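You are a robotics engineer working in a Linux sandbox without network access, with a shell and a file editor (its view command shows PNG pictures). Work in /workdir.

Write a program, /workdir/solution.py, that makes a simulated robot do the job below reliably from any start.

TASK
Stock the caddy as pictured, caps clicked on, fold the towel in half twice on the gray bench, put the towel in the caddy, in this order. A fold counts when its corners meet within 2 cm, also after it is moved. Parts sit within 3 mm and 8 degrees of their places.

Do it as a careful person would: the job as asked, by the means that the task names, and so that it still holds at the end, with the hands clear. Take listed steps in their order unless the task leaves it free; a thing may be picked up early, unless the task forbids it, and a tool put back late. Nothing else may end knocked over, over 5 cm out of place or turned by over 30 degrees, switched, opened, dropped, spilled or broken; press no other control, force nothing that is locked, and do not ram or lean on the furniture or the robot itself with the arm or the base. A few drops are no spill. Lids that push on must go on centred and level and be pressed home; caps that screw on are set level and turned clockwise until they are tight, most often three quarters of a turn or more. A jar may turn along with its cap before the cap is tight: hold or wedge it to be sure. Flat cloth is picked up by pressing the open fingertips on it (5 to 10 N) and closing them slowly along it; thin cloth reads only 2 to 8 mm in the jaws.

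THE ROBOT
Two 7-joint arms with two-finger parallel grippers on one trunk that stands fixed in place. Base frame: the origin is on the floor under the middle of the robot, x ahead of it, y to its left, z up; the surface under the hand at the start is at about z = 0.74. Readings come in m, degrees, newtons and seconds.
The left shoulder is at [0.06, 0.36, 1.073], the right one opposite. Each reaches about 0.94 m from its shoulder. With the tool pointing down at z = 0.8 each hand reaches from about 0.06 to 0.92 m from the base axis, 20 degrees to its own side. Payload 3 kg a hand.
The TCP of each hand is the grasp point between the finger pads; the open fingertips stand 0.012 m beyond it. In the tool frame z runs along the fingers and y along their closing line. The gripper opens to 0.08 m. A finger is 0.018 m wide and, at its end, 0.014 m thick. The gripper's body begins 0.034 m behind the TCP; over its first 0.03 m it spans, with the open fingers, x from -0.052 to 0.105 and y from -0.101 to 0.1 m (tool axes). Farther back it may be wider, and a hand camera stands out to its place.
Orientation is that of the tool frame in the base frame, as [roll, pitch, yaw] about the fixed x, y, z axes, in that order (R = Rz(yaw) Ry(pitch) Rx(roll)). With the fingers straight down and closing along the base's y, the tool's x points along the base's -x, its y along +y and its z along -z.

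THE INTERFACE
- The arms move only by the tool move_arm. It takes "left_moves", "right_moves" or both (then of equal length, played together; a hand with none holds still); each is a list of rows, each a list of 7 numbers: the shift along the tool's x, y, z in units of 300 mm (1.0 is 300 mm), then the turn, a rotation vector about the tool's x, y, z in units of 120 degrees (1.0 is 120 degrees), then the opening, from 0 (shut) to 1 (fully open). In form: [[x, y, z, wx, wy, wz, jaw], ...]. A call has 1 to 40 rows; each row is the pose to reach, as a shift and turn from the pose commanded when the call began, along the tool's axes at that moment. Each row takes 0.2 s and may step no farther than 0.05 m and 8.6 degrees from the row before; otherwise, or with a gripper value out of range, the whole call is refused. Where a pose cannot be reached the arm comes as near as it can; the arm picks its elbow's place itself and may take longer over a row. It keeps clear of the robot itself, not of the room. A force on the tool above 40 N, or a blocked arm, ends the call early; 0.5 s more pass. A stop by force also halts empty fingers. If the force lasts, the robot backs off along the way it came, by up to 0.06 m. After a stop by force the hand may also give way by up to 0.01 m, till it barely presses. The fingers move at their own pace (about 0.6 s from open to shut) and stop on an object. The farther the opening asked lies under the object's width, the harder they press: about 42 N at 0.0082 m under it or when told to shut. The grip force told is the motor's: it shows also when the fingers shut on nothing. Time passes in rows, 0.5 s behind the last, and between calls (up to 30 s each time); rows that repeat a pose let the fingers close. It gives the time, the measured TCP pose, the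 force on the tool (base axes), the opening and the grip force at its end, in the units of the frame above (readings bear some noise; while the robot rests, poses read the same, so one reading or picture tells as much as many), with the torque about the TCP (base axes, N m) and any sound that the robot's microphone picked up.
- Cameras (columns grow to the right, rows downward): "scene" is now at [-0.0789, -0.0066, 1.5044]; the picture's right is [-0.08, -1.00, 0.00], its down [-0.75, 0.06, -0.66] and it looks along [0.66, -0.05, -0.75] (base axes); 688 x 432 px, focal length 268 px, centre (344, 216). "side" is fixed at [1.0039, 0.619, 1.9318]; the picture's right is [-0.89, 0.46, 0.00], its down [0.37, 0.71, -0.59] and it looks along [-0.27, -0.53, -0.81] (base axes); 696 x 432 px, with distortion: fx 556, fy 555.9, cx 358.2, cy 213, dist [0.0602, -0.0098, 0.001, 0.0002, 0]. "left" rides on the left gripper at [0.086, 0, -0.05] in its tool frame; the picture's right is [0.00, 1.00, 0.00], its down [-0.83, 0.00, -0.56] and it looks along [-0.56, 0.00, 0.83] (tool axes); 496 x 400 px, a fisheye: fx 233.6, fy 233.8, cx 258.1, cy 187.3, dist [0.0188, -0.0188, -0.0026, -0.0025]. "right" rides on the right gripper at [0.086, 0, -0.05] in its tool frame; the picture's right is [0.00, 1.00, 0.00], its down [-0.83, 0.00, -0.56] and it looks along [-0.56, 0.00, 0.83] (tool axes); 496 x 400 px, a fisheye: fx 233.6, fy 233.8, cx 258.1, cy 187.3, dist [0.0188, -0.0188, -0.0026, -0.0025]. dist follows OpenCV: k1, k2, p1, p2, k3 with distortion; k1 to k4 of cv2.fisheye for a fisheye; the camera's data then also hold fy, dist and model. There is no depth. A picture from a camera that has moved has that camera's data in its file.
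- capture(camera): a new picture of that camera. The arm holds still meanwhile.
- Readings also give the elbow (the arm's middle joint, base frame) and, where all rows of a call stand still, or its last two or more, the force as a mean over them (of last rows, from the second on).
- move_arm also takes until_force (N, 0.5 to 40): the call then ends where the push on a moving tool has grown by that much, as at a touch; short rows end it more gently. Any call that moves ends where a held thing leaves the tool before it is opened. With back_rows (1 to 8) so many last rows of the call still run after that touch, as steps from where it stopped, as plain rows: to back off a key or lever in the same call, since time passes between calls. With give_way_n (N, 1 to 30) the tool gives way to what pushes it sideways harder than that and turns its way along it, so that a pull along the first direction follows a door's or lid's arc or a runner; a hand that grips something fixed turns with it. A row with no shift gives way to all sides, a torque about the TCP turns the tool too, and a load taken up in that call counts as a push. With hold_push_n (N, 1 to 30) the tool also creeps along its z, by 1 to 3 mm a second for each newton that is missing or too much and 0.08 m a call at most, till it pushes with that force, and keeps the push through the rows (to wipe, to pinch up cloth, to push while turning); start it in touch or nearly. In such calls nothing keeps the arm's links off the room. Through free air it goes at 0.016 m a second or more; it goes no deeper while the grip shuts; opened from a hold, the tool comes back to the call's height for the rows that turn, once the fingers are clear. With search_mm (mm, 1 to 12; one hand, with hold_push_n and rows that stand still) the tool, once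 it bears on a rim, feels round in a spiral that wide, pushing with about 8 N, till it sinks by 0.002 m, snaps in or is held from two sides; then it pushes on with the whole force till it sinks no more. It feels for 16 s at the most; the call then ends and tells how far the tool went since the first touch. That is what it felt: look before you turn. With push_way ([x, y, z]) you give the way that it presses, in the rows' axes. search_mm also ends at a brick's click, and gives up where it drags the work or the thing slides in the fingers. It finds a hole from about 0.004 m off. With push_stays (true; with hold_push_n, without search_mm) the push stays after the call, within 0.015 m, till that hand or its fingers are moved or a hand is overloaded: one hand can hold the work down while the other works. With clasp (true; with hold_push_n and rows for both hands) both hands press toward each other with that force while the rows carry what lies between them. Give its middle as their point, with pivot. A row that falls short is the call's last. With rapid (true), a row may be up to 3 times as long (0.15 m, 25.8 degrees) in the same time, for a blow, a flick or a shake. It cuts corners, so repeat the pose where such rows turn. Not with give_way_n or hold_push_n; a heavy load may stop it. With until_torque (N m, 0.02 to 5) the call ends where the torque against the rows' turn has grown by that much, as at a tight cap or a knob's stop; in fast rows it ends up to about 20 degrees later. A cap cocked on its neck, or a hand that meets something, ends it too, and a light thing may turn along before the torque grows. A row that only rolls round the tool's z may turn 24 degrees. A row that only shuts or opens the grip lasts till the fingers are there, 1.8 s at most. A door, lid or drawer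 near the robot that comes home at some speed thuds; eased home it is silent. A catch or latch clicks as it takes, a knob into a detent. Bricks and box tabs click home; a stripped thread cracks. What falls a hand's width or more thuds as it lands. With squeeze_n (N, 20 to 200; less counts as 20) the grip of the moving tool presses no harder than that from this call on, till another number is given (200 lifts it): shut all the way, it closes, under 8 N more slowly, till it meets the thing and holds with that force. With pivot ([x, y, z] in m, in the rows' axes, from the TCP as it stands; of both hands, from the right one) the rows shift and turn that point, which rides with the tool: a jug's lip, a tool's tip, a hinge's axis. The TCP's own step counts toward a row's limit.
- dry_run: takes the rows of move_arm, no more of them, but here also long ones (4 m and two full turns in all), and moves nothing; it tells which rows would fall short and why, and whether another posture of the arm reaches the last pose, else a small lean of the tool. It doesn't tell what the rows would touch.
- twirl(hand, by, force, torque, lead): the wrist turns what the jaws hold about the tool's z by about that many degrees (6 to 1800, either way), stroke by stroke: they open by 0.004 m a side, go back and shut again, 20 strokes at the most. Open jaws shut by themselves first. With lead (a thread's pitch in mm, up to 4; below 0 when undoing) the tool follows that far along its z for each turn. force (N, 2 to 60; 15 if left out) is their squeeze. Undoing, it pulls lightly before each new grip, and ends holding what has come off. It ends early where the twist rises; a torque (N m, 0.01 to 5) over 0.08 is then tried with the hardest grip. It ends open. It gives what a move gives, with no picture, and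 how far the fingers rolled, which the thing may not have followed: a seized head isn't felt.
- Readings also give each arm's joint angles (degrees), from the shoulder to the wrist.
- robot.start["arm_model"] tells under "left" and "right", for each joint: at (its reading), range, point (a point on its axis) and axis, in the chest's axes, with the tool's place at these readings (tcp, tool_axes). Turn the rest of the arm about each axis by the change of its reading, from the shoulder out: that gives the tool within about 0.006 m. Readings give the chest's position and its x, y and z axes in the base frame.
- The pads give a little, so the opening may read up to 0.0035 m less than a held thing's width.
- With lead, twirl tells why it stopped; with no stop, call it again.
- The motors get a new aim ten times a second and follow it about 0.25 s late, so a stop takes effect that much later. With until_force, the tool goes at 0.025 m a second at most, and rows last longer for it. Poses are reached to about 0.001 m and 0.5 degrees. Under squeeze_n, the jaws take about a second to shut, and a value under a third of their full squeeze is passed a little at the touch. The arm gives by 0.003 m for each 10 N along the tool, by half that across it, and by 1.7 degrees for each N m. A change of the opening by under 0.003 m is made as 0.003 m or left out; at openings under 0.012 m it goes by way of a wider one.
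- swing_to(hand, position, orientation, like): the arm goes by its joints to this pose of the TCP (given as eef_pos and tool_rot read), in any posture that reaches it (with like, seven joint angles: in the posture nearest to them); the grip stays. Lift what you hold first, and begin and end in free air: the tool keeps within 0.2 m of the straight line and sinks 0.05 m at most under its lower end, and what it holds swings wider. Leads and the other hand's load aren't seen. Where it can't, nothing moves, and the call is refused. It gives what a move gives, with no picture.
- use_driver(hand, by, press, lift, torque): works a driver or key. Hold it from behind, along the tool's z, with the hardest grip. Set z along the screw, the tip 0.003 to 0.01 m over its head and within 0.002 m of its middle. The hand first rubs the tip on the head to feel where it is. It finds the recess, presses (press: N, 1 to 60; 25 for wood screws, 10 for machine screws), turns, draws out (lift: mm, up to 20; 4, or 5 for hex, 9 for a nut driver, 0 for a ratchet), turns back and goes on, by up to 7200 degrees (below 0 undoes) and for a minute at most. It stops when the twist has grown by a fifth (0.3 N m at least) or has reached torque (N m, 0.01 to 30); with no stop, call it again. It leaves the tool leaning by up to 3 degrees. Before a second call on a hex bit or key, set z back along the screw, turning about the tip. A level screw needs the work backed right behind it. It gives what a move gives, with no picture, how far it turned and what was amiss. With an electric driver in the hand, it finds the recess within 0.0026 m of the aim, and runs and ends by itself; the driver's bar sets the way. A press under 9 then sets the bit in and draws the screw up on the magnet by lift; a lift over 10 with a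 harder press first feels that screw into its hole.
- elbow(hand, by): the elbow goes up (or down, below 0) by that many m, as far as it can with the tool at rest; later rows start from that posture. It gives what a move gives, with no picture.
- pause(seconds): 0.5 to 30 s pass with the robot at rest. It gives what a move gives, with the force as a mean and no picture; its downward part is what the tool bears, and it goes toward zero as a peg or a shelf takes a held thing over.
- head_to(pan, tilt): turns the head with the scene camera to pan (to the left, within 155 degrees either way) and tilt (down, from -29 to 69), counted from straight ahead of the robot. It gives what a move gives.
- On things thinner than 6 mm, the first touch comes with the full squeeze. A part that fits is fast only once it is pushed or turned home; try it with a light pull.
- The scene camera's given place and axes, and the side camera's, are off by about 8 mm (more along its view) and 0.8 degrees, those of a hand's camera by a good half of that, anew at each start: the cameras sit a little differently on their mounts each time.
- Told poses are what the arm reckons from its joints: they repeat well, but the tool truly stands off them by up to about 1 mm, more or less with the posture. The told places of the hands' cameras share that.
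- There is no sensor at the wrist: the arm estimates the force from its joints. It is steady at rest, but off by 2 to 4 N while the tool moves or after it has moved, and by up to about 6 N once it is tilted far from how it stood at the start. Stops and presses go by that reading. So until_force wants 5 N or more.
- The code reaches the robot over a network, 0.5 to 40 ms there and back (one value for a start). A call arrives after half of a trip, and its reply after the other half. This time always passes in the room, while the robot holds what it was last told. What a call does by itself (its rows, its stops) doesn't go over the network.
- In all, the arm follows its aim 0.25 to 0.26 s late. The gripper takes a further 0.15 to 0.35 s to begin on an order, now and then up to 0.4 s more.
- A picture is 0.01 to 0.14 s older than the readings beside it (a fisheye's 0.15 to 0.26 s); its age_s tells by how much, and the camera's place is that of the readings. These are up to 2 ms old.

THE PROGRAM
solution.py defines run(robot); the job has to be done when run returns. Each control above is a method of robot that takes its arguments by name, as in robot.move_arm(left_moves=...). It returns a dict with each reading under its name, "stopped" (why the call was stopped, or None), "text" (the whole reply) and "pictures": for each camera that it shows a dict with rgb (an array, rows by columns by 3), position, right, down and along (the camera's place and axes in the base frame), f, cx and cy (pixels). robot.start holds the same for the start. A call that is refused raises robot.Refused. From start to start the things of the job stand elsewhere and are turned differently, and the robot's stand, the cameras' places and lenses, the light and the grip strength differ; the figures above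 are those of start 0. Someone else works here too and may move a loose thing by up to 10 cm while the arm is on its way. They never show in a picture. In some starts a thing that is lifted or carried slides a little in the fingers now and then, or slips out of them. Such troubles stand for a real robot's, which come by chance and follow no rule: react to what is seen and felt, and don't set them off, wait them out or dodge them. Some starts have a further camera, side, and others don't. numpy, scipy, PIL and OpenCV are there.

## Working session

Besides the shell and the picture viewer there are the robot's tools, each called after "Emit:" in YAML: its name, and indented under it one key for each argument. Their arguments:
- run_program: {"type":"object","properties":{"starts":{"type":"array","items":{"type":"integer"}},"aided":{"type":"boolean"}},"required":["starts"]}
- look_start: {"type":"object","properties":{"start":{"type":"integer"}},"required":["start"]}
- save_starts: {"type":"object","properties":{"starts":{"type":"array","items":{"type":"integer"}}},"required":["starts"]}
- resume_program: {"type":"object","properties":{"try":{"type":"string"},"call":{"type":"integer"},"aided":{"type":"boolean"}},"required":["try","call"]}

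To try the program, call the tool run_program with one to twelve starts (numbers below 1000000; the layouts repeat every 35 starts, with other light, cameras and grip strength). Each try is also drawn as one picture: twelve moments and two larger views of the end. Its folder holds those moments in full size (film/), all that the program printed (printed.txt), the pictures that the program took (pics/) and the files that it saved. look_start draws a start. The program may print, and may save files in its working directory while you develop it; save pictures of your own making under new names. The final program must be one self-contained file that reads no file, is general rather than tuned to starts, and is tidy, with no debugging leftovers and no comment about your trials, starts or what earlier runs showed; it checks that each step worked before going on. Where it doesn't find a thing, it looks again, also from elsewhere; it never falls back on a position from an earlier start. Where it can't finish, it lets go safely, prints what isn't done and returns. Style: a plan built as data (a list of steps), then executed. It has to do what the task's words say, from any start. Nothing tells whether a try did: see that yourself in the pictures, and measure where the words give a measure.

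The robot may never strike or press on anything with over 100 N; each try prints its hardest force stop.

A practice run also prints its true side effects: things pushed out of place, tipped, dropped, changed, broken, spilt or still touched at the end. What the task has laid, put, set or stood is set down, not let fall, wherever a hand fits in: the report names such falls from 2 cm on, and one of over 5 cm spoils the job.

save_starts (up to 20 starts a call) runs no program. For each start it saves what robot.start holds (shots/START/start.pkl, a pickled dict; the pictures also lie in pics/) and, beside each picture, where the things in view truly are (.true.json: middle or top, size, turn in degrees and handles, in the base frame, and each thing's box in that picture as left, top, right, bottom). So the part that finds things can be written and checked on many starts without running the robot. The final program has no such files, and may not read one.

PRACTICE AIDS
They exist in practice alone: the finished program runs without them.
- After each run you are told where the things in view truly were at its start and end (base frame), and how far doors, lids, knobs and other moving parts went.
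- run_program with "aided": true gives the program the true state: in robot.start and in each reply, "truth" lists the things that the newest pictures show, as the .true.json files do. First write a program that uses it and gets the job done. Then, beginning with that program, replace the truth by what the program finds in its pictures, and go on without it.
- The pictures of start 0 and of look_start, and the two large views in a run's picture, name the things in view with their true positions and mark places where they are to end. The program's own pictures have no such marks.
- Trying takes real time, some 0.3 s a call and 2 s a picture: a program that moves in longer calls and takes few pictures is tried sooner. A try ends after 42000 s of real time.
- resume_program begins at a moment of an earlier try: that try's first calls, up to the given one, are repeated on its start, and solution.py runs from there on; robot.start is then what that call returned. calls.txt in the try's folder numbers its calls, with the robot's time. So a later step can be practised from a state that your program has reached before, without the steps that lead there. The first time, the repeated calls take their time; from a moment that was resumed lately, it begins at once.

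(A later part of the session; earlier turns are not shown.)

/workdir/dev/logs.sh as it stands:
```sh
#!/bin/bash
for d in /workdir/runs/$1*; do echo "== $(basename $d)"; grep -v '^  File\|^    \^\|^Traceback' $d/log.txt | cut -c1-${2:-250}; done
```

```bash
cd /workdir; ls; ls src dev; dev/logs.sh 043
```

```text
dev
log.txt
pics
runs
shots
solution.py
src
start0
dev:
a.png
all.py
b.png
explore_base.py
last_cloth_experiment.py
lastruns.sh
lib.py
listing.py
listing2.py
logs.sh
mk.sh
mk2.sh
mounts.pkl
mounts2.pkl
pics.py
sheet.py
spy.py
t_cal.py
t_cal2.py
t_cal3.py
t_cal4.py
t_fit.py
t_kin.py
t_label.py
t_map.py
t_plan.py
t_plan2.py
t_scan.py
t_side.py
tr.py
xbase.py
xcloth.py
xcore.py
xres.py
xshow.py
xtop.py
xzoom.py

src:
a_geom.py
b_camera.py
c_shapes.py
d_motion.py
e_scene.py
f_stock.py
== 043_start10
R 0.012 20 g 19.1 w 0.0349 0.0349 0.0349 [0.2, 0.7, 11.0] 0 [1.0, 1.1, 10.7] 1 []
  #10 t19 move_arm stopped in row 3 (left hand): the force on the tool changed by as much as was asked; the commanded pose now lies on the row's line, as far along as the tool got
R 0.0165 20 g 19.0 w 0.0349 0.0349 0.0349 [0.2, 0.4, 15.6] 1 [0.6, 1.0, 15.3] 1 []
  #21 t34 move_arm stopped in row 3 (left hand): the force on the tool changed by as much as was asked; the commanded pose now lies on the row's line, as far along as the tool got
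R 0.012 200 g 24.7 w 0.0346 0.0346 0.0346 [1.0, 0.1, 10.8] 0 [0.5, 0.2, 11.7] 1 []
  #32 t51 move_arm stopped in row 3 (left hand): the force on the tool changed by as much as was asked; the commanded pose now lies on the row's line, as far along as the tool got
R 0.012 20 g 19.2 w 0.0346 0.0346 0.0346 [0.3, 1.0, 11.4] 1 [0.2, 0.9, 10.5] 1 []
  #43 t67 move_arm stopped in row 3 (left hand): the force on the tool changed by as much as was asked; the commanded pose now lies on the row's line, as far along as the tool got
R 0.0165 200 g 24.8 w 0.0346 0.0346 0.0346 [0.3, -0.2, 15.1] 1 [0.6, -0.8, 15.4] 1 []
  #54 t82 move_arm stopped in row 3 (left hand): the force on the tool changed by as much as was asked; the commanded pose now lies on the row's line, as far along as the tool got
R 0.012 30 g 25.1 w 0.0346 0.0346 0.0346 [0.2, 0.5, 11.7] 1 [0.6, 1.2, 12.1] 1 []
  #65 t98 move_arm stopped in row 3 (left hand): the force on the tool changed by as much as was asked; the commanded pose now lies on the row's line, as far along as the tool got
R 0.0165 200 g 24.8 w 0.0346 0.0346 0.0346 [0.2, 0.0, 16.0] 0 [-0.1, -0.5, 15.8] 1 []
  #76 t114 move_arm stopped in row 3 (left hand): the force on the tool changed by as much as was asked; the commanded pose now lies on the row's line, as far along as the tool got
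R 0.012 200 g 25.1 w 0.0346 0.0346 0.0346 [0.3, 0.4, 11.6] 1 [0.1, 0.2, 11.9] 1 []
  #87 t131 move_arm stopped in row 3 (left hand): the force on the tool changed by as much as was asked; the commanded pose now lies on the row's line, as far along as the tool got
END calls 91 cpu 1
== 043_start13
R 0.012 200 g 33.9 w 0.0347 0.0347 0.0347 [-0.6, -0.4, 11.5] 1 [-0.3, -0.3, 11.4] 1 []
  #10 t19 move_arm stopped in row 3 (left hand): the force on the tool changed by as much as was asked; the commanded pose now lies on the row's line, as far along as the tool got
R 0.012 20 g 12.6 w 0.0353 0.035 0.035 [0.4, 0.5, 11.9] 1 [-0.5, 0.2, 11.3] 1 []
  #21 t34 move_arm stopped in row 3 (left hand): the force on the tool changed by as much as was asked; the commanded pose now lies on the row's line, as far along as the tool got
R 0.0165 20 g 19.2 w 0.035 0.0347 0.0347 [-0.6, -0.5, 16.4] 0 [0.0, -0.3, 15.6] 0 []
  #32 t50 move_arm stopped in row 3 (left hand): the force on the tool changed by as much as was asked; the commanded pose now lies on the row's line, as far along as the tool got
R 0.012 200 g 33.9 w 0.0347 0.0347 0.0347 [0.3, 0.1, 11.3] 1 [-0.2, 0.2, 11.0] 1 []
  #43 t66 move_arm stopped in row 3 (left hand): the force on the tool changed by as much as was asked; the commanded pose now lies on the row's line, as far along as the tool got
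R 0.012 20 g 12.4 w 0.0353 0.035 0.035 [-0.6, -0.1, 10.7] 0 [-0.6, 0.6, 10.7] 1 []
  #54 t81 move_arm stopped in row 3 (left hand): the force on the tool changed by as much as was asked; the commanded pose now lies on the row's line, as far along as the tool got
R 0.0165 200 g 33.9 w 0.0344 0.0344 0.0344 [-0.6, 0.7, 15.4] 1 [0.1, 0.2, 15.9] 1 []
  #65 t97 move_arm stopped in row 3 (left hand): the force on the tool changed by as much as was asked; the commanded pose now lies on the row's line, as far along as the tool got
R 0.012 30 g 29.9 w 0.0347 0.0347 0.0347 [-0.3, 0.6, 11.7] 1 [0.1, 0.2, 11.5] 1 []
  #76 t113 move_arm stopped in row 3 (left hand): the force on the tool changed by as much as was asked; the commanded pose now lies on the row's line, as far along as the tool got
R 0.0165 200 g 34.1 w 0.0338 0.0338 0.0338 [0.2, 0.5, 16.4] 1 [-0.3, 0.9, 16.1] 0 []
  #87 t128 move_arm stopped in row 3 (left hand): the force on the tool changed by as much as was asked; the commanded pose now lies on the row's line, as far along as the tool got
END calls 91 cpu 1
== 043_start17
R 0.012 200 g 40.3 w 0.034 0.034 0.034 [0.0, 0.2, 12.2] 0 [0.4, 0.0, 11.5] 1 []
  #10 t19 move_arm stopped in row 3 (left hand): the force on the tool changed by as much as was asked; the commanded pose now lies on the row's line, as far along as the tool got
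R 0.012 20 g 0.2 w 0.0362 0.0347 0.0347 [-0.1, -0.3, 10.6] 1 [0.0, 0.5, 11.2] 1 []
  #21 t35 move_arm stopped in row 3 (left hand): the force on the tool changed by as much as was asked; the commanded pose now lies on the row's line, as far along as the tool got
R 0.0165 20 g 0.1 w 0.0355 0.0343 0.0343 [-0.7, -0.8, 16.7] 0 [-0.5, -0.1, 16.6] 0 []
  #32 t50 move_arm stopped in row 3 (left hand): the force on the tool changed by as much as was asked; the commanded pose now lies on the row's line, as far along as the tool got
R 0.012 200 g 41.0 w 0.034 0.034 0.034 [0.1, -0.5, 10.4] 1 [-0.1, -0.1, 10.8] 0 []
  #43 t66 move_arm stopped in row 3 (left hand): the force on the tool changed by as much as was asked; the commanded pose now lies on the row's line, as far along as the tool got
R 0.012 20 g 16.8 w 0.0351 0.0347 0.0347 [0.3, -0.1, 10.3] 1 [0.2, 0.4, 10.6] 1 []
  #54 t82 move_arm stopped in row 3 (left hand): the force on the tool changed by as much as was asked; the commanded pose now lies on the row's line, as far along as the tool got
R 0.0165 200 g 40.3 w 0.0336 0.0336 0.0336 [-0.2, -0.2, 16.5] 0 [0.0, 0.1, 16.2] 0 []
  #65 t98 move_arm stopped in row 3 (left hand): the force on the tool changed by as much as was asked; the commanded pose now lies on the row's line, as far along as the tool got
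R 0.012 30 g 28.2 w 0.0343 0.0343 0.0343 [-0.3, -0.1, 12.2] 1 [-0.3, 0.3, 12.1] 1 []
  #76 t114 move_arm stopped in row 3 (left hand): the force on the tool changed by as much as was asked; the commanded pose now lies on the row's line, as far along as the tool got
R 0.0165 200 g 40.8 w 0.034 0.034 0.034 [0.0, -0.4, 15.7] 0 [-0.4, 0.1, 15.6] 0 []
  #87 t130 move_arm stopped in row 3 (left hand): the force on the tool changed by as much as was asked; the commanded pose now lies on the row's line, as far along as the tool got
END calls 91 cpu 1
== 043_start2
R 0.012 20 g 0.2 w 0.0399 0.0348 0.0348 [-0.1, 0.6, 11.4] 1 [0.4, 0.0, 12.2] 1 []
  #10 t19 move_arm stopped in row 3 (left hand): the force on the tool changed by as much as was asked; the commanded pose now lies on the row's line, as far along as the tool got
R 0.0165 20 g 0.1 w 0.0399 0.0348 0.0347 [-0.5, -0.2, 15.8] 1 [-0.5, 0.3, 16.2] 1 []
  #21 t36 move_arm stopped in row 3 (left hand): the force on the tool changed by as much as was asked; the commanded pose now lies on the row's line, as far along as the tool got
R 0.012 200 g 42.3 w 0.0343 0.0343 0.0343 [-0.3, -0.1, 11.2] 0 [-0.3, -0.1, 11.1] 1 []
  #32 t52 move_arm stopped in row 3 (left hand): the force on the tool changed by as much as was asked; the commanded pose now lies on the row's line, as far along as the tool got
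  #41 t64 move_arm stopped in row 5 (left hand): the held thing left the tool; the commanded pose is now the measured one
R 0.012 20 g 0.1 w 0.0399 0.0348 0.0219 [-0.1, 0.0, 12.1] 1 [-29.4, -136.4, 116.1] 90 ['e held thing left the tool; th']
END calls 47 cpu 0
== 043_start39
R 0.0165 20 g 18.1 w 0.0348 0.0346 0.0346 [0.4, 0.0, 17.1] 0 [0.3, -0.8, 16.9] 1 []
  #10 t19 move_arm stopped in row 3 (left hand): the force on the tool changed by as much as was asked; the commanded pose now lies on the row's line, as far along as the tool got
R 0.012 200 g 28.8 w 0.0346 0.0346 0.0346 [0.6, -0.2, 11.2] 1 [0.3, -0.4, 11.8] 0 []
  #21 t35 move_arm stopped in row 3 (left hand): the force on the tool changed by as much as was asked; the commanded pose now lies on the row's line, as far along as the tool got
R 0.012 20 g 18.4 w 0.0348 0.0348 0.0348 [1.1, 0.9, 11.2] 0 [1.0, 1.0, 11.9] 1 []
  #32 t50 move_arm stopped in row 3 (left hand): the force on the tool changed by as much as was asked; the commanded pose now lies on the row's line, as far along as the tool got
R 0.0165 200 g 28.6 w 0.0356 0.0356 0.0354 [0.1, 1.1, 15.3] 1 [0.2, 0.3, 16.2] 1 []
  #43 t66 move_arm stopped in row 3 (left hand): the force on the tool changed by as much as was asked; the commanded pose now lies on the row's line, as far along as the tool got
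R 0.012 30 g 28.8 w 0.0346 0.0346 0.0346 [0.2, -0.8, 11.3] 2 [-0.2, -0.9, 11.2] 2 []
R 0.0165 200 g 29.3 w 0.0346 0.0346 0.0346 [-0.1, 0.0, 15.0] 1 [0.3, 0.0, 15.0] 1 []
  #65 t98 move_arm stopped in row 3 (left hand): the force on the tool changed by as much as was asked; the commanded pose now lies on the row's line, as far along as the tool got
R 0.012 200 g 28.8 w 0.0346 0.0346 0.0346 [-0.1, 1.4, 11.5] 1 [0.4, 1.1, 12.0] 1 []
  #76 t114 move_arm stopped in row 3 (left hand): the force on the tool changed by as much as was asked; the commanded pose now lies on the row's line, as far along as the tool got
R 0.012 20 g 18.2 w 0.0351 0.0348 0.0348 [1.0, 0.7, 12.2] 0 [0.3, 1.5, 12.0] 1 []
  #87 t129 move_arm stopped in row 3 (left hand): the force on the tool changed by as much as was asked; the commanded pose now lies on the row's line, as far along as the tool got
END calls 91 cpu 1
== 043_start4
R 0.0165 200 g 38.3 w 0.0338 0.0338 0.0338 [-0.2, 0.0, 16.2] 0 [0.2, -0.7, 16.2] 0 []
  #10 t19 move_arm stopped in row 3 (left hand): the force on the tool changed by as much as was asked; the commanded pose now lies on the row's line, as far along as the tool got
R 0.012 200 g 38.2 w 0.0345 0.0345 0.0345 [-0.4, 0.2, 11.4] 0 [-0.4, -0.4, 11.2] 0 []
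  #21 t36 move_arm stopped in row 3 (left hand): the force on the tool changed by as much as was asked; the commanded pose now lies on the row's line, as far along as the tool got
R 0.012 20 g 18.6 w 0.035 0.035 0.035 [0.6, -1.3, 10.6] 1 [-0.3, -1.5, 11.4] 1 []
  #32 t52 move_arm stopped in row 3 (left hand): the force on the tool changed by as much as was asked; the commanded pose now lies on the row's line, as far along as the tool got
R 0.0165 20 g 16.8 w 0.0355 0.0348 0.0345 [-0.5, 0.5, 16.2] 0 [-0.2, -0.3, 15.5] 0 []
  #43 t68 move_arm stopped in row 3 (left hand): the force on the tool changed by as much as was asked; the commanded pose now lies on the row's line, as far along as the tool got
R 0.012 200 g 37.9 w 0.0345 0.0345 0.0345 [-0.1, -0.3, 11.4] 0 [-0.4, -0.8, 10.5] 1 []
  #54 t84 move_arm stopped in row 3 (left hand): the force on the tool changed by as much as was asked; the commanded pose now lies on the row's line, as far along as the tool got
R 0.012 20 g 0.1 w 0.0365 0.035 0.035 [-0.1, 0.6, 11.1] 1 [0.1, 1.0, 11.5] 1 []
  #65 t99 move_arm stopped in row 3 (left hand): the force on the tool changed by as much as was asked; the commanded pose now lies on the row's line, as far along as the tool got
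R 0.0165 200 g 37.9 w 0.034 0.034 0.034 [-0.3, 1.0, 15.6] 1 [-0.7, 0.0, 16.1] 2 []
  #76 t115 move_arm stopped in row 3 (left hand): the force on the tool changed by as much as was asked; the commanded pose now lies on the row's line, as far along as the tool got
R 0.012 30 g 26.9 w 0.0345 0.0345 0.0345 [0.8, -0.5, 10.8] 1 [0.1, -1.1, 11.3] 1 []
  #87 t131 move_arm stopped in row 3 (left hand): the force on the tool changed by as much as was asked; the commanded pose now lies on the row's line, as far along as the tool got
END calls 91 cpu 1
```

```bash
cd /workdir; cat src/a_geom.py src/b_camera.py
```

```text
"""Stock the caddy, fold the towel in half twice on the bench and lay it in the caddy."""
import copy
import dataclasses
import itertools

import cv2
import numpy as np
from scipy import ndimage, optimize, spatial
from scipy.spatial.transform import Rotation

X, Y, Z = np.eye(3)
HANDS = ("left", "right")
SIDE = {"left": 1, "right": -1}
BENCH = 0.74
OPEN = 0.08


# ---------------------------------------------------------------- geometry

def ramp(value, zero, one):
    return np.clip((value - zero) / (one - zero), 0, 1)


def unit(v):
    v = np.asarray(v, float)
    return v / np.linalg.norm(v, axis=-1, keepdims=True)


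def norm(v):
    return np.linalg.norm(v, axis=-1)


def level(v):
    """The horizontal unit vector along v."""
    return unit([v[0], v[1], 0.0])


def at_height(p, z):
    return np.array([p[0], p[1], z])


def turn(axis, degrees):
    return Rotation.from_rotvec(np.asarray(axis, float) * degrees, degrees=True).as_matrix()


def heading(degrees):
    return np.array([np.cos(np.radians(degrees)), np.sin(np.radians(degrees)), 0.0])


def bearing(v):
    return np.degrees(np.arctan2(v[1], v[0]))


def wrap(degrees, period=360.0):
    return (degrees + period / 2) % period - period / 2


def pose(p, rot):
    t = np.eye(4)
    t[:3, :3], t[:3, 3] = rot, p
    return t


def spun(axis, degrees):
    return pose((0, 0, 0), turn(axis, degrees))


def tilt_of(t):
    return np.degrees(np.arccos(np.clip(t[..., 2, 2], -1, 1)))


def shifted(t, by):
    return pose(t[:3, 3] + by, t[:3, :3])


def inverse(t):
    return pose(-t[:3, :3].T @ t[:3, 3], t[:3, :3].T)


def apply(t, points):
    return np.asarray(points) @ t[:3, :3].T + t[:3, 3]


def down(yaw=0.0, tilt=0.0):
    """Fingers down. At yaw 0 they close along y, the camera on the robot's side; tilt raises the camera."""
    return turn(Z, yaw) @ np.diag([-1.0, 1.0, -1.0]) @ turn(Y, tilt)


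def angle_between(a, b):
    return np.degrees(Rotation.from_matrix(a[:3, :3].T @ b[:3, :3]).magnitude())


def blend(a, b, s):
    spin = Rotation.from_matrix(a[:3, :3].T @ b[:3, :3]).as_rotvec()
    return pose(a[:3, 3] + (b[:3, 3] - a[:3, 3]) * s, a[:3, :3] @ Rotation.from_rotvec(spin * s).as_matrix())


class Arm:
    """Kinematics of one arm, for many postures at once; angles in radians."""

    def __init__(self, start, hand):
        model = start["arm_model"][hand]
        chest = pose(start["chest position"], np.array(start["chest axes"]).T)
        self.hand = hand
        self.zero = np.radians(model["at"])
        self.low, self.high = np.radians(model["range"]).T
        self.points = apply(chest, model["point"])
        self.axes = unit(np.array(model["axis"]) @ chest[:3, :3].T)
        self.tool = chest @ pose(model["tcp"], np.array(model["tool_axes"]).T)
        self.cross = np.array([np.cross(np.eye(3), a) for a in self.axes])
        self.base = self.points[0]

    def forward(self, q):
        """Tool rotations and places, and each joint's axis and point."""
        d = q - self.zero
        rot, pos = np.tile(np.eye(3), (len(q), 1, 1)), np.zeros((len(q), 3))
        axes, points = [], []
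        for i, k in enumerate(self.cross):
            axes.append(rot @ self.axes[i])
            points.append(rot @ self.points[i] + pos)
            step = np.eye(3) + np.sin(d[:, i, None, None]) * k + (1 - np.cos(d[:, i, None, None])) * (k @ k)
            rot = rot @ step
            pos = points[-1] - rot @ self.points[i]
        return rot @ self.tool[:3, :3], rot @ self.tool[:3, 3] + pos, np.stack(axes, 1), np.stack(points, 1)

    def cramped(self, targets):
        """From 0 to 1: how near the shoulder the wrist has to be, so that the elbow swings inward."""
        return ramp(norm(targets[:, :3, 3] - 0.2 * targets[:, :3, 2] - self.base), 0.37, 0.32)

    def seed(self, targets):
        """Elbow-up postures that face the targets, with the last joint turned to suit."""
        wrist = targets[:, :3, 3] - 0.2 * targets[:, :3, 2] - self.base
        inward = -SIDE[self.hand]
        swing = np.outer(self.cramped(targets), [-55 * inward, -70, 75 * inward, 55, 65 * inward, 0, 0])
        q = np.radians([0.0, 25, 0, 110, 0, 45, 0] + swing)
        q[:, 0] += np.arctan2(wrist[:, 1], wrist[:, 0]) * self.axes[0, 2]
        rot, _, axes, _ = self.forward(q)
        want, have, spin = targets[:, :3, 0], rot[:, :, 0], axes[:, 6]
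        roll = np.arctan2(np.sum(np.cross(have, want) * spin, 1), np.sum(have * want, 1))
        middle = (self.low[6] + self.high[6]) / 2
        q[:, 6] = wrap(roll - middle, 2 * np.pi) + middle
        return q

    def solve(self, targets, q=None, rounds=30):
        """Elbow-up postures for the targets, and the room (degrees) each leaves to the joints' ends."""
        targets = np.asarray(targets).reshape(-1, 4, 4)
        q = self.seed(targets) if q is None else np.array(np.broadcast_to(q, (len(targets), 7)))
        cramped = self.cramped(targets)
        for i in range(rounds + 1):
            rot, pos, axes, points = self.forward(q)
            spin = Rotation.from_matrix(targets[:, :3, :3] @ rot.transpose(0, 2, 1)).as_rotvec()
            error = np.hstack([targets[:, :3, 3] - pos, 0.3 * spin])
            if i == rounds:
                break
            jac = np.concatenate([np.cross(axes, pos[:, None] - points), 0.3 * axes], 2).transpose(0, 2, 1)
            jt = jac.transpose(0, 2, 1)
            inv = jt @ np.linalg.inv(jac @ jt + 2e-4 * np.eye(6))
            wish = np.zeros_like(q)
            if i < rounds - 6:
                wish[:, 2] = -0.5 * q[:, 2] * (1 - cramped)
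                wish[:, 4] = (-1.3 * SIDE[self.hand] - q[:, 4]) * cramped
            step = wish + (inv @ (error - (jac @ wish[..., None])[..., 0])[..., None])[..., 0]
            q = q + step * np.minimum(1, 0.4 / (np.abs(step).max(1, keepdims=True) + 1e-9))
        room = np.minimum(q - self.low, self.high - q)
        room[:, 3] = np.minimum(2 * room[:, 3], q[:, 3] - np.radians(30))
        return q, np.where(norm(error) < 0.001, np.degrees(room.min(1)), -1000 * norm(error))


# ---------------------------------------------------------------- cameras

CAMERA = np.array([0.086, 0.0, -0.05])

# hue from, hue to, saturation from, saturation to
COLOURS = {"red": (-15, 15, 0.35, 1.1), "orange": (16, 32, 0.38, 1.1), "yellow": (34, 66, 0.47, 1.1),
           "green": (68, 140, 0.17, 1.1), "blue": (195, 235, 0.22, 1.1), "wood": (28, 55, 0.16, 0.5)}


def lookup(image, pixels):
    """An image's values at any array of pixel places; nothing outside of it."""
    flat = np.reshape(pixels, (-1, 2)).astype(np.float32)
    rows = np.resize(flat, (len(flat) // 512 + 1, 512, 2))
    values = cv2.remap(image, rows, None, cv2.INTER_LINEAR).reshape(-1, *image.shape[2:])[:len(flat)]
    return values.reshape(np.shape(pixels)[:-1] + image.shape[2:])


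class View:
    """One white-balanced picture with the place and lens of its camera."""

    def __init__(self, picture, hand=None, tool=None, opening=None):
        self.hand, self.tool, self.opening = hand, tool, opening
        self.eye = np.array(picture["position"], float)
        u, _, vt = np.linalg.svd(np.array([picture["right"], picture["down"], picture["along"]], float))
        self.axes = u @ vt
        self.focal = np.array([picture["f"], picture.get("fy", picture["f"])])
        self.centre = np.array([picture["cx"], picture["cy"]])
        self.fisheye = picture.get("model") == "fisheye"
        self.dist = np.array(picture["dist"][:4]) if self.fisheye else np.zeros(4)
        rgb = cv2.GaussianBlur(np.asarray(picture["rgb"], np.float32) / 255, (0, 0), 0.6)
        high, low = rgb.max(2), rgb.min(2)
        gray = rgb[(high - low < 0.2 * high) & (low > 0.27) & (high < 0.96)]
        cast = np.median(gray / gray.max(1, keepdims=True), 0) if len(gray) > 100 else np.ones(3, np.float32)
        self.rgb = np.minimum(rgb / cast, 1)
        self.maps = {}

    def corrected(self, mount):
        """The same picture from a camera shifted (m) and turned (rad) along its own axes."""
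        view = copy.copy(self)
        view.eye = self.eye + mount[:3] @ self.axes
        view.axes = Rotation.from_rotvec(mount[3:]).as_matrix() @ self.axes
        view.maps = {k: v for k, v in self.maps.items() if k != "clear"}
        return view

    def without(self, points):
        """The same picture, less the part that the points' hull covers."""
        view = copy.copy(self)
        hull = cv2.convexHull(self.project(points).round().astype(np.int32))
        view.maps = {**self.maps, "clear": cv2.erode(cv2.fillConvexPoly(self.map("clear").copy(), hull, 0), None)}
        return view

    def bend(self, angle):
        a, k = angle * angle, self.dist
        return angle * (1 + a * (k[0] + a * (k[1] + a * (k[2] + a * k[3]))))

    def project(self, points):
        c = (np.asarray(points) - self.eye) @ self.axes.T
        r = np.maximum(np.hypot(c[..., 0], c[..., 1]), 1e-9)
        angle = np.minimum(np.arctan2(r, c[..., 2]), 1.4)
        radius = self.bend(angle) if self.fisheye else np.tan(angle)
        return c[..., :2] * (radius / r)[..., None] * self.focal + self.centre

    def rays(self, pixels):
        d = (np.asarray(pixels, float) - self.centre) / self.focal
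        r = np.maximum(norm(d), 1e-9)
        angle = np.arctan(r)
        if self.fisheye:
            table = np.linspace(0, 1.4, 400)
            angle = np.interp(r, self.bend(table), table)
        return np.concatenate([d * (np.sin(angle) / r)[..., None], np.cos(angle)[..., None]], -1) @ self.axes

    def on_plane(self, pixels, z):
        d = self.rays(pixels)
        return self.eye + d * ((z - self.eye[2]) / np.minimum(d[..., 2], -1e-3))[..., None]

    def sample(self, name, points):
        return lookup(self.map(name), self.project(points))

    def map(self, name):
        """How well each pixel fits a colour's name, from 0 to 1."""
        if name not in self.maps:
            self.maps[name] = (self.uncovered() if name == "clear" else self.likeness(name)).astype(np.float32)
        return self.maps[name]

    def likeness(self, name):
        hue, saturation, value = cv2.split(cv2.cvtColor(self.rgb, cv2.COLOR_RGB2HSV))
        if name == "light":
            return value
        if name == "pale":
            return ramp(saturation, 0.42, 0.3)
        if name in ("black", "white"):
            around = cv2.morphologyEx(cv2.blur(value, (3, 3)), cv2.MORPH_CLOSE, np.ones((61, 61), np.uint8))
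            share = value / (cv2.blur(around, (15, 15)) + 0.01)
            if name == "white":
                return ramp(share, 0.6, 1.0) * ramp(saturation, 0.3, 0.2)
            return ramp(share, 0.85, 0.45) * ramp(saturation * (value + 0.1), 0.17, 0.11)
        first, last, low, high = COLOURS[name]
        off = abs(wrap(hue - (first + last) / 2)) - (last - first) / 2
        return (ramp(off, 2, -2) * ramp(saturation, low - 0.06, low + 0.06) * ramp(saturation, high + 0.05, high - 0.05)
                * ramp(value, 0.06, 0.14))

    def uncovered(self):
        """1 where neither the gripper nor the lens's rim is in the picture."""
        clear = np.zeros(self.rgb.shape[:2], np.uint8)
        if self.hand is None:
            return clear + 1
        cv2.circle(clear, tuple(self.centre.astype(int).tolist()), 238, 1, -1)
        half = self.opening / 2
        links = [[(half - 0.0005, 0.009), (half + 0.015, 0.009), (half + 0.015, -0.01), (half - 0.0005, -0.01)],
                 [(half + 0.008, -0.008), (half + 0.016, -0.008), (half + 0.027, -0.024), (half + 0.027, -0.04),
                  (half + 0.01, -0.04)]]
        solids = [[(x, s * y, z) for x in (-0.0095, 0.0095) for y, z in link] for link in links for s in (-1, 1)]
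        solids += [[(x, y + dy, -0.0335) for x in (-0.1, 0.0) for dy in (0, 0.02)] + [(0.02, y + dy, z)
                   for dy in (0, 0.02) for z in (-0.036, -0.1)] for y in np.arange(-0.14, 0.14, 0.02)]
        for solid in solids:
            corners = self.project(apply(self.tool, solid)).round().astype(np.int32)
            cv2.fillConvexPoly(clear, cv2.convexHull(corners), 0)
        return cv2.erode(clear, np.ones((3, 3), np.uint8), borderValue=0)

    def edges(self, colour, pixels, normals, reach, covered=False):
        """How far out along each normal the colour ends, and how sure that is."""
        steps = np.arange(-reach - 2, reach + 2.01, 0.5)
        lines = pixels[:, None] + normals[:, None] * steps[:, None]
        rgb, own = lookup(self.rgb, lines), lookup(self.map(colour), lines)
        jump = norm(rgb[:, 6:-2] - rgb[:, 2:-6])
        fall = np.clip(own[:, :-8] - own[:, 8:], 0, 1)
        if not covered:
            clear = lookup(self.map("clear"), lines) > 0.9
            fall = fall * clear[:, :-8] * clear[:, 8:]
        steps = steps[4:-4]
        best = np.argmax(np.sqrt(jump) * fall * (1 - 0.4 * (steps / reach) ** 2), 1)
        each = np.arange(len(pixels))
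        near = abs(steps - steps[best, None]) <= 1.5
        peak = (jump * near).max(1, keepdims=True)
        share = np.maximum(jump - 0.7 * peak, 0) * near + 1e-9 * near
        return share @ steps / share.sum(1), ramp(peak[:, 0], 0.02, 0.08) * ramp(fall[each, best], 0.05, 0.4)

    def outline(self, colour, least=400):
        """Pixels and outward normals along the free rim of the colour's largest patch."""
        mask = cv2.morphologyEx((self.map(colour) > 0.5).astype(np.uint8), cv2.MORPH_OPEN, np.ones((3, 3), np.uint8))
        rims = [r for r in cv2.findContours(mask, cv2.RETR_EXTERNAL, cv2.CHAIN_APPROX_NONE)[0]
                if cv2.contourArea(r) > least]
        if not rims:
            return np.zeros((0, 2)), np.zeros((0, 2))
        rim = ndimage.gaussian_filter1d(max(rims, key=cv2.contourArea)[:, 0].astype(float), 2, 0, mode="wrap")
        along = unit(np.roll(rim, -2, 0) - np.roll(rim, 2, 0) + 1e-9)
        normals = along[:, ::-1] * [-1, 1]
        offset, sure = self.edges(colour, rim, normals, 3)
        free = (sure > 0.5) & (lookup(self.map("clear"), rim + 5 * normals) > 0.9)
        return (rim + normals * offset[:, None])[free], normals[free]


# ---------------------------------------------------------------- the hand cameras' mounts

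# Edges of the open finger pads in the tool frame, and the ways that lead off the pads.
PAD_EDGES = np.array([(0.009, s * y, z) for s in (-1, 1) for y, z in
                      [(0.0494, z) for z in np.linspace(-0.005, 0.005, 9)] +
                      [(y, 0.008) for y in np.linspace(0.0425, 0.047, 6)]])
PAD_WAYS = np.array([way for s in (-1, 1) for way in [s * Y] * 9 + [Z] * 6])


def calibrate(views):
    """The error of a hand camera's mount, from its own open fingers and the flat towel's rim in several views."""
    fingers = views[0].corrected(np.zeros(6))
    fingers.rgb = np.mean([v.rgb / v.rgb.mean() / 2 for v in views], 0)
    fingers.maps = {"pad": -np.log(fingers.rgb.mean(2) + 0.02)}
    pads, ways = apply(fingers.tool, PAD_EDGES), PAD_WAYS @ fingers.tool[:3, :3].T
    shifts = np.mgrid[-12:12.1, -12:12.1, -25:25.1].reshape(3, -1).T / 1000
    seen = pads - (shifts @ fingers.axes)[:, None]
    contrast = np.clip(fingers.sample("pad", seen - 0.001 * ways) - fingers.sample("pad", seen + 0.001 * ways), -1, 0.8)
    mount = np.r_[shifts[np.argmax(contrast.sum(1))], 0, 0, 0]
    rims = [(v, *v.outline("orange")) for v in views]
    rims = [rim for rim in rims if len(rim[1]) > 50]

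    def on_bench(mount, out=0.0):
        return [v.corrected(mount).on_plane(px + out * n, BENCH + 0.002)[:, :2] for v, px, n in rims]

    for limit in (0.012, 0.005, 0.003):
        view = fingers.corrected(mount)
        pixels = view.project(pads)
        normals = unit(view.project(pads + 0.001 * ways) - pixels)
        offset, sure = view.edges("pad", pixels, normals, 4, covered=True)
        marks = pixels + normals * offset[:, None]
        places = on_bench(mount)
        across = [unit(ndimage.gaussian_filter1d(p, 3, 0, order=1)[:, ::-1] + 1e-12) * [1, -1] for p in places]
        scales = [abs(np.sum((q - p) * a, 1)) for p, q, a in zip(places, on_bench(mount, 1.0), across)]
        pairs = []
        for i, j in itertools.permutations(range(len(rims)), 2):
            gap, k = spatial.cKDTree(places[j]).query(places[i])
            alike = np.nonzero((gap < limit) & (np.sum(across[i] * across[j][k], 1) > 0.9))[0][::3]
            pairs.append((i, j, alike, k[alike]))

        def errors(mount):
            now = on_bench(mount)
            rim = [np.sum((now[i][a] - now[j][b]) * across[j][b], 1) / np.hypot(scales[i][a], scales[j][b])
                   for i, j, a, b in pairs]
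            own = np.sum((fingers.corrected(mount).project(pads) - marks) * normals, 1) * sure
            return np.concatenate(rim + [np.tile(own, 20), mount / 0.01])

        mount = optimize.least_squares(errors, mount, loss="soft_l1", f_scale=0.5, x_scale=0.001).x
    return mount
```

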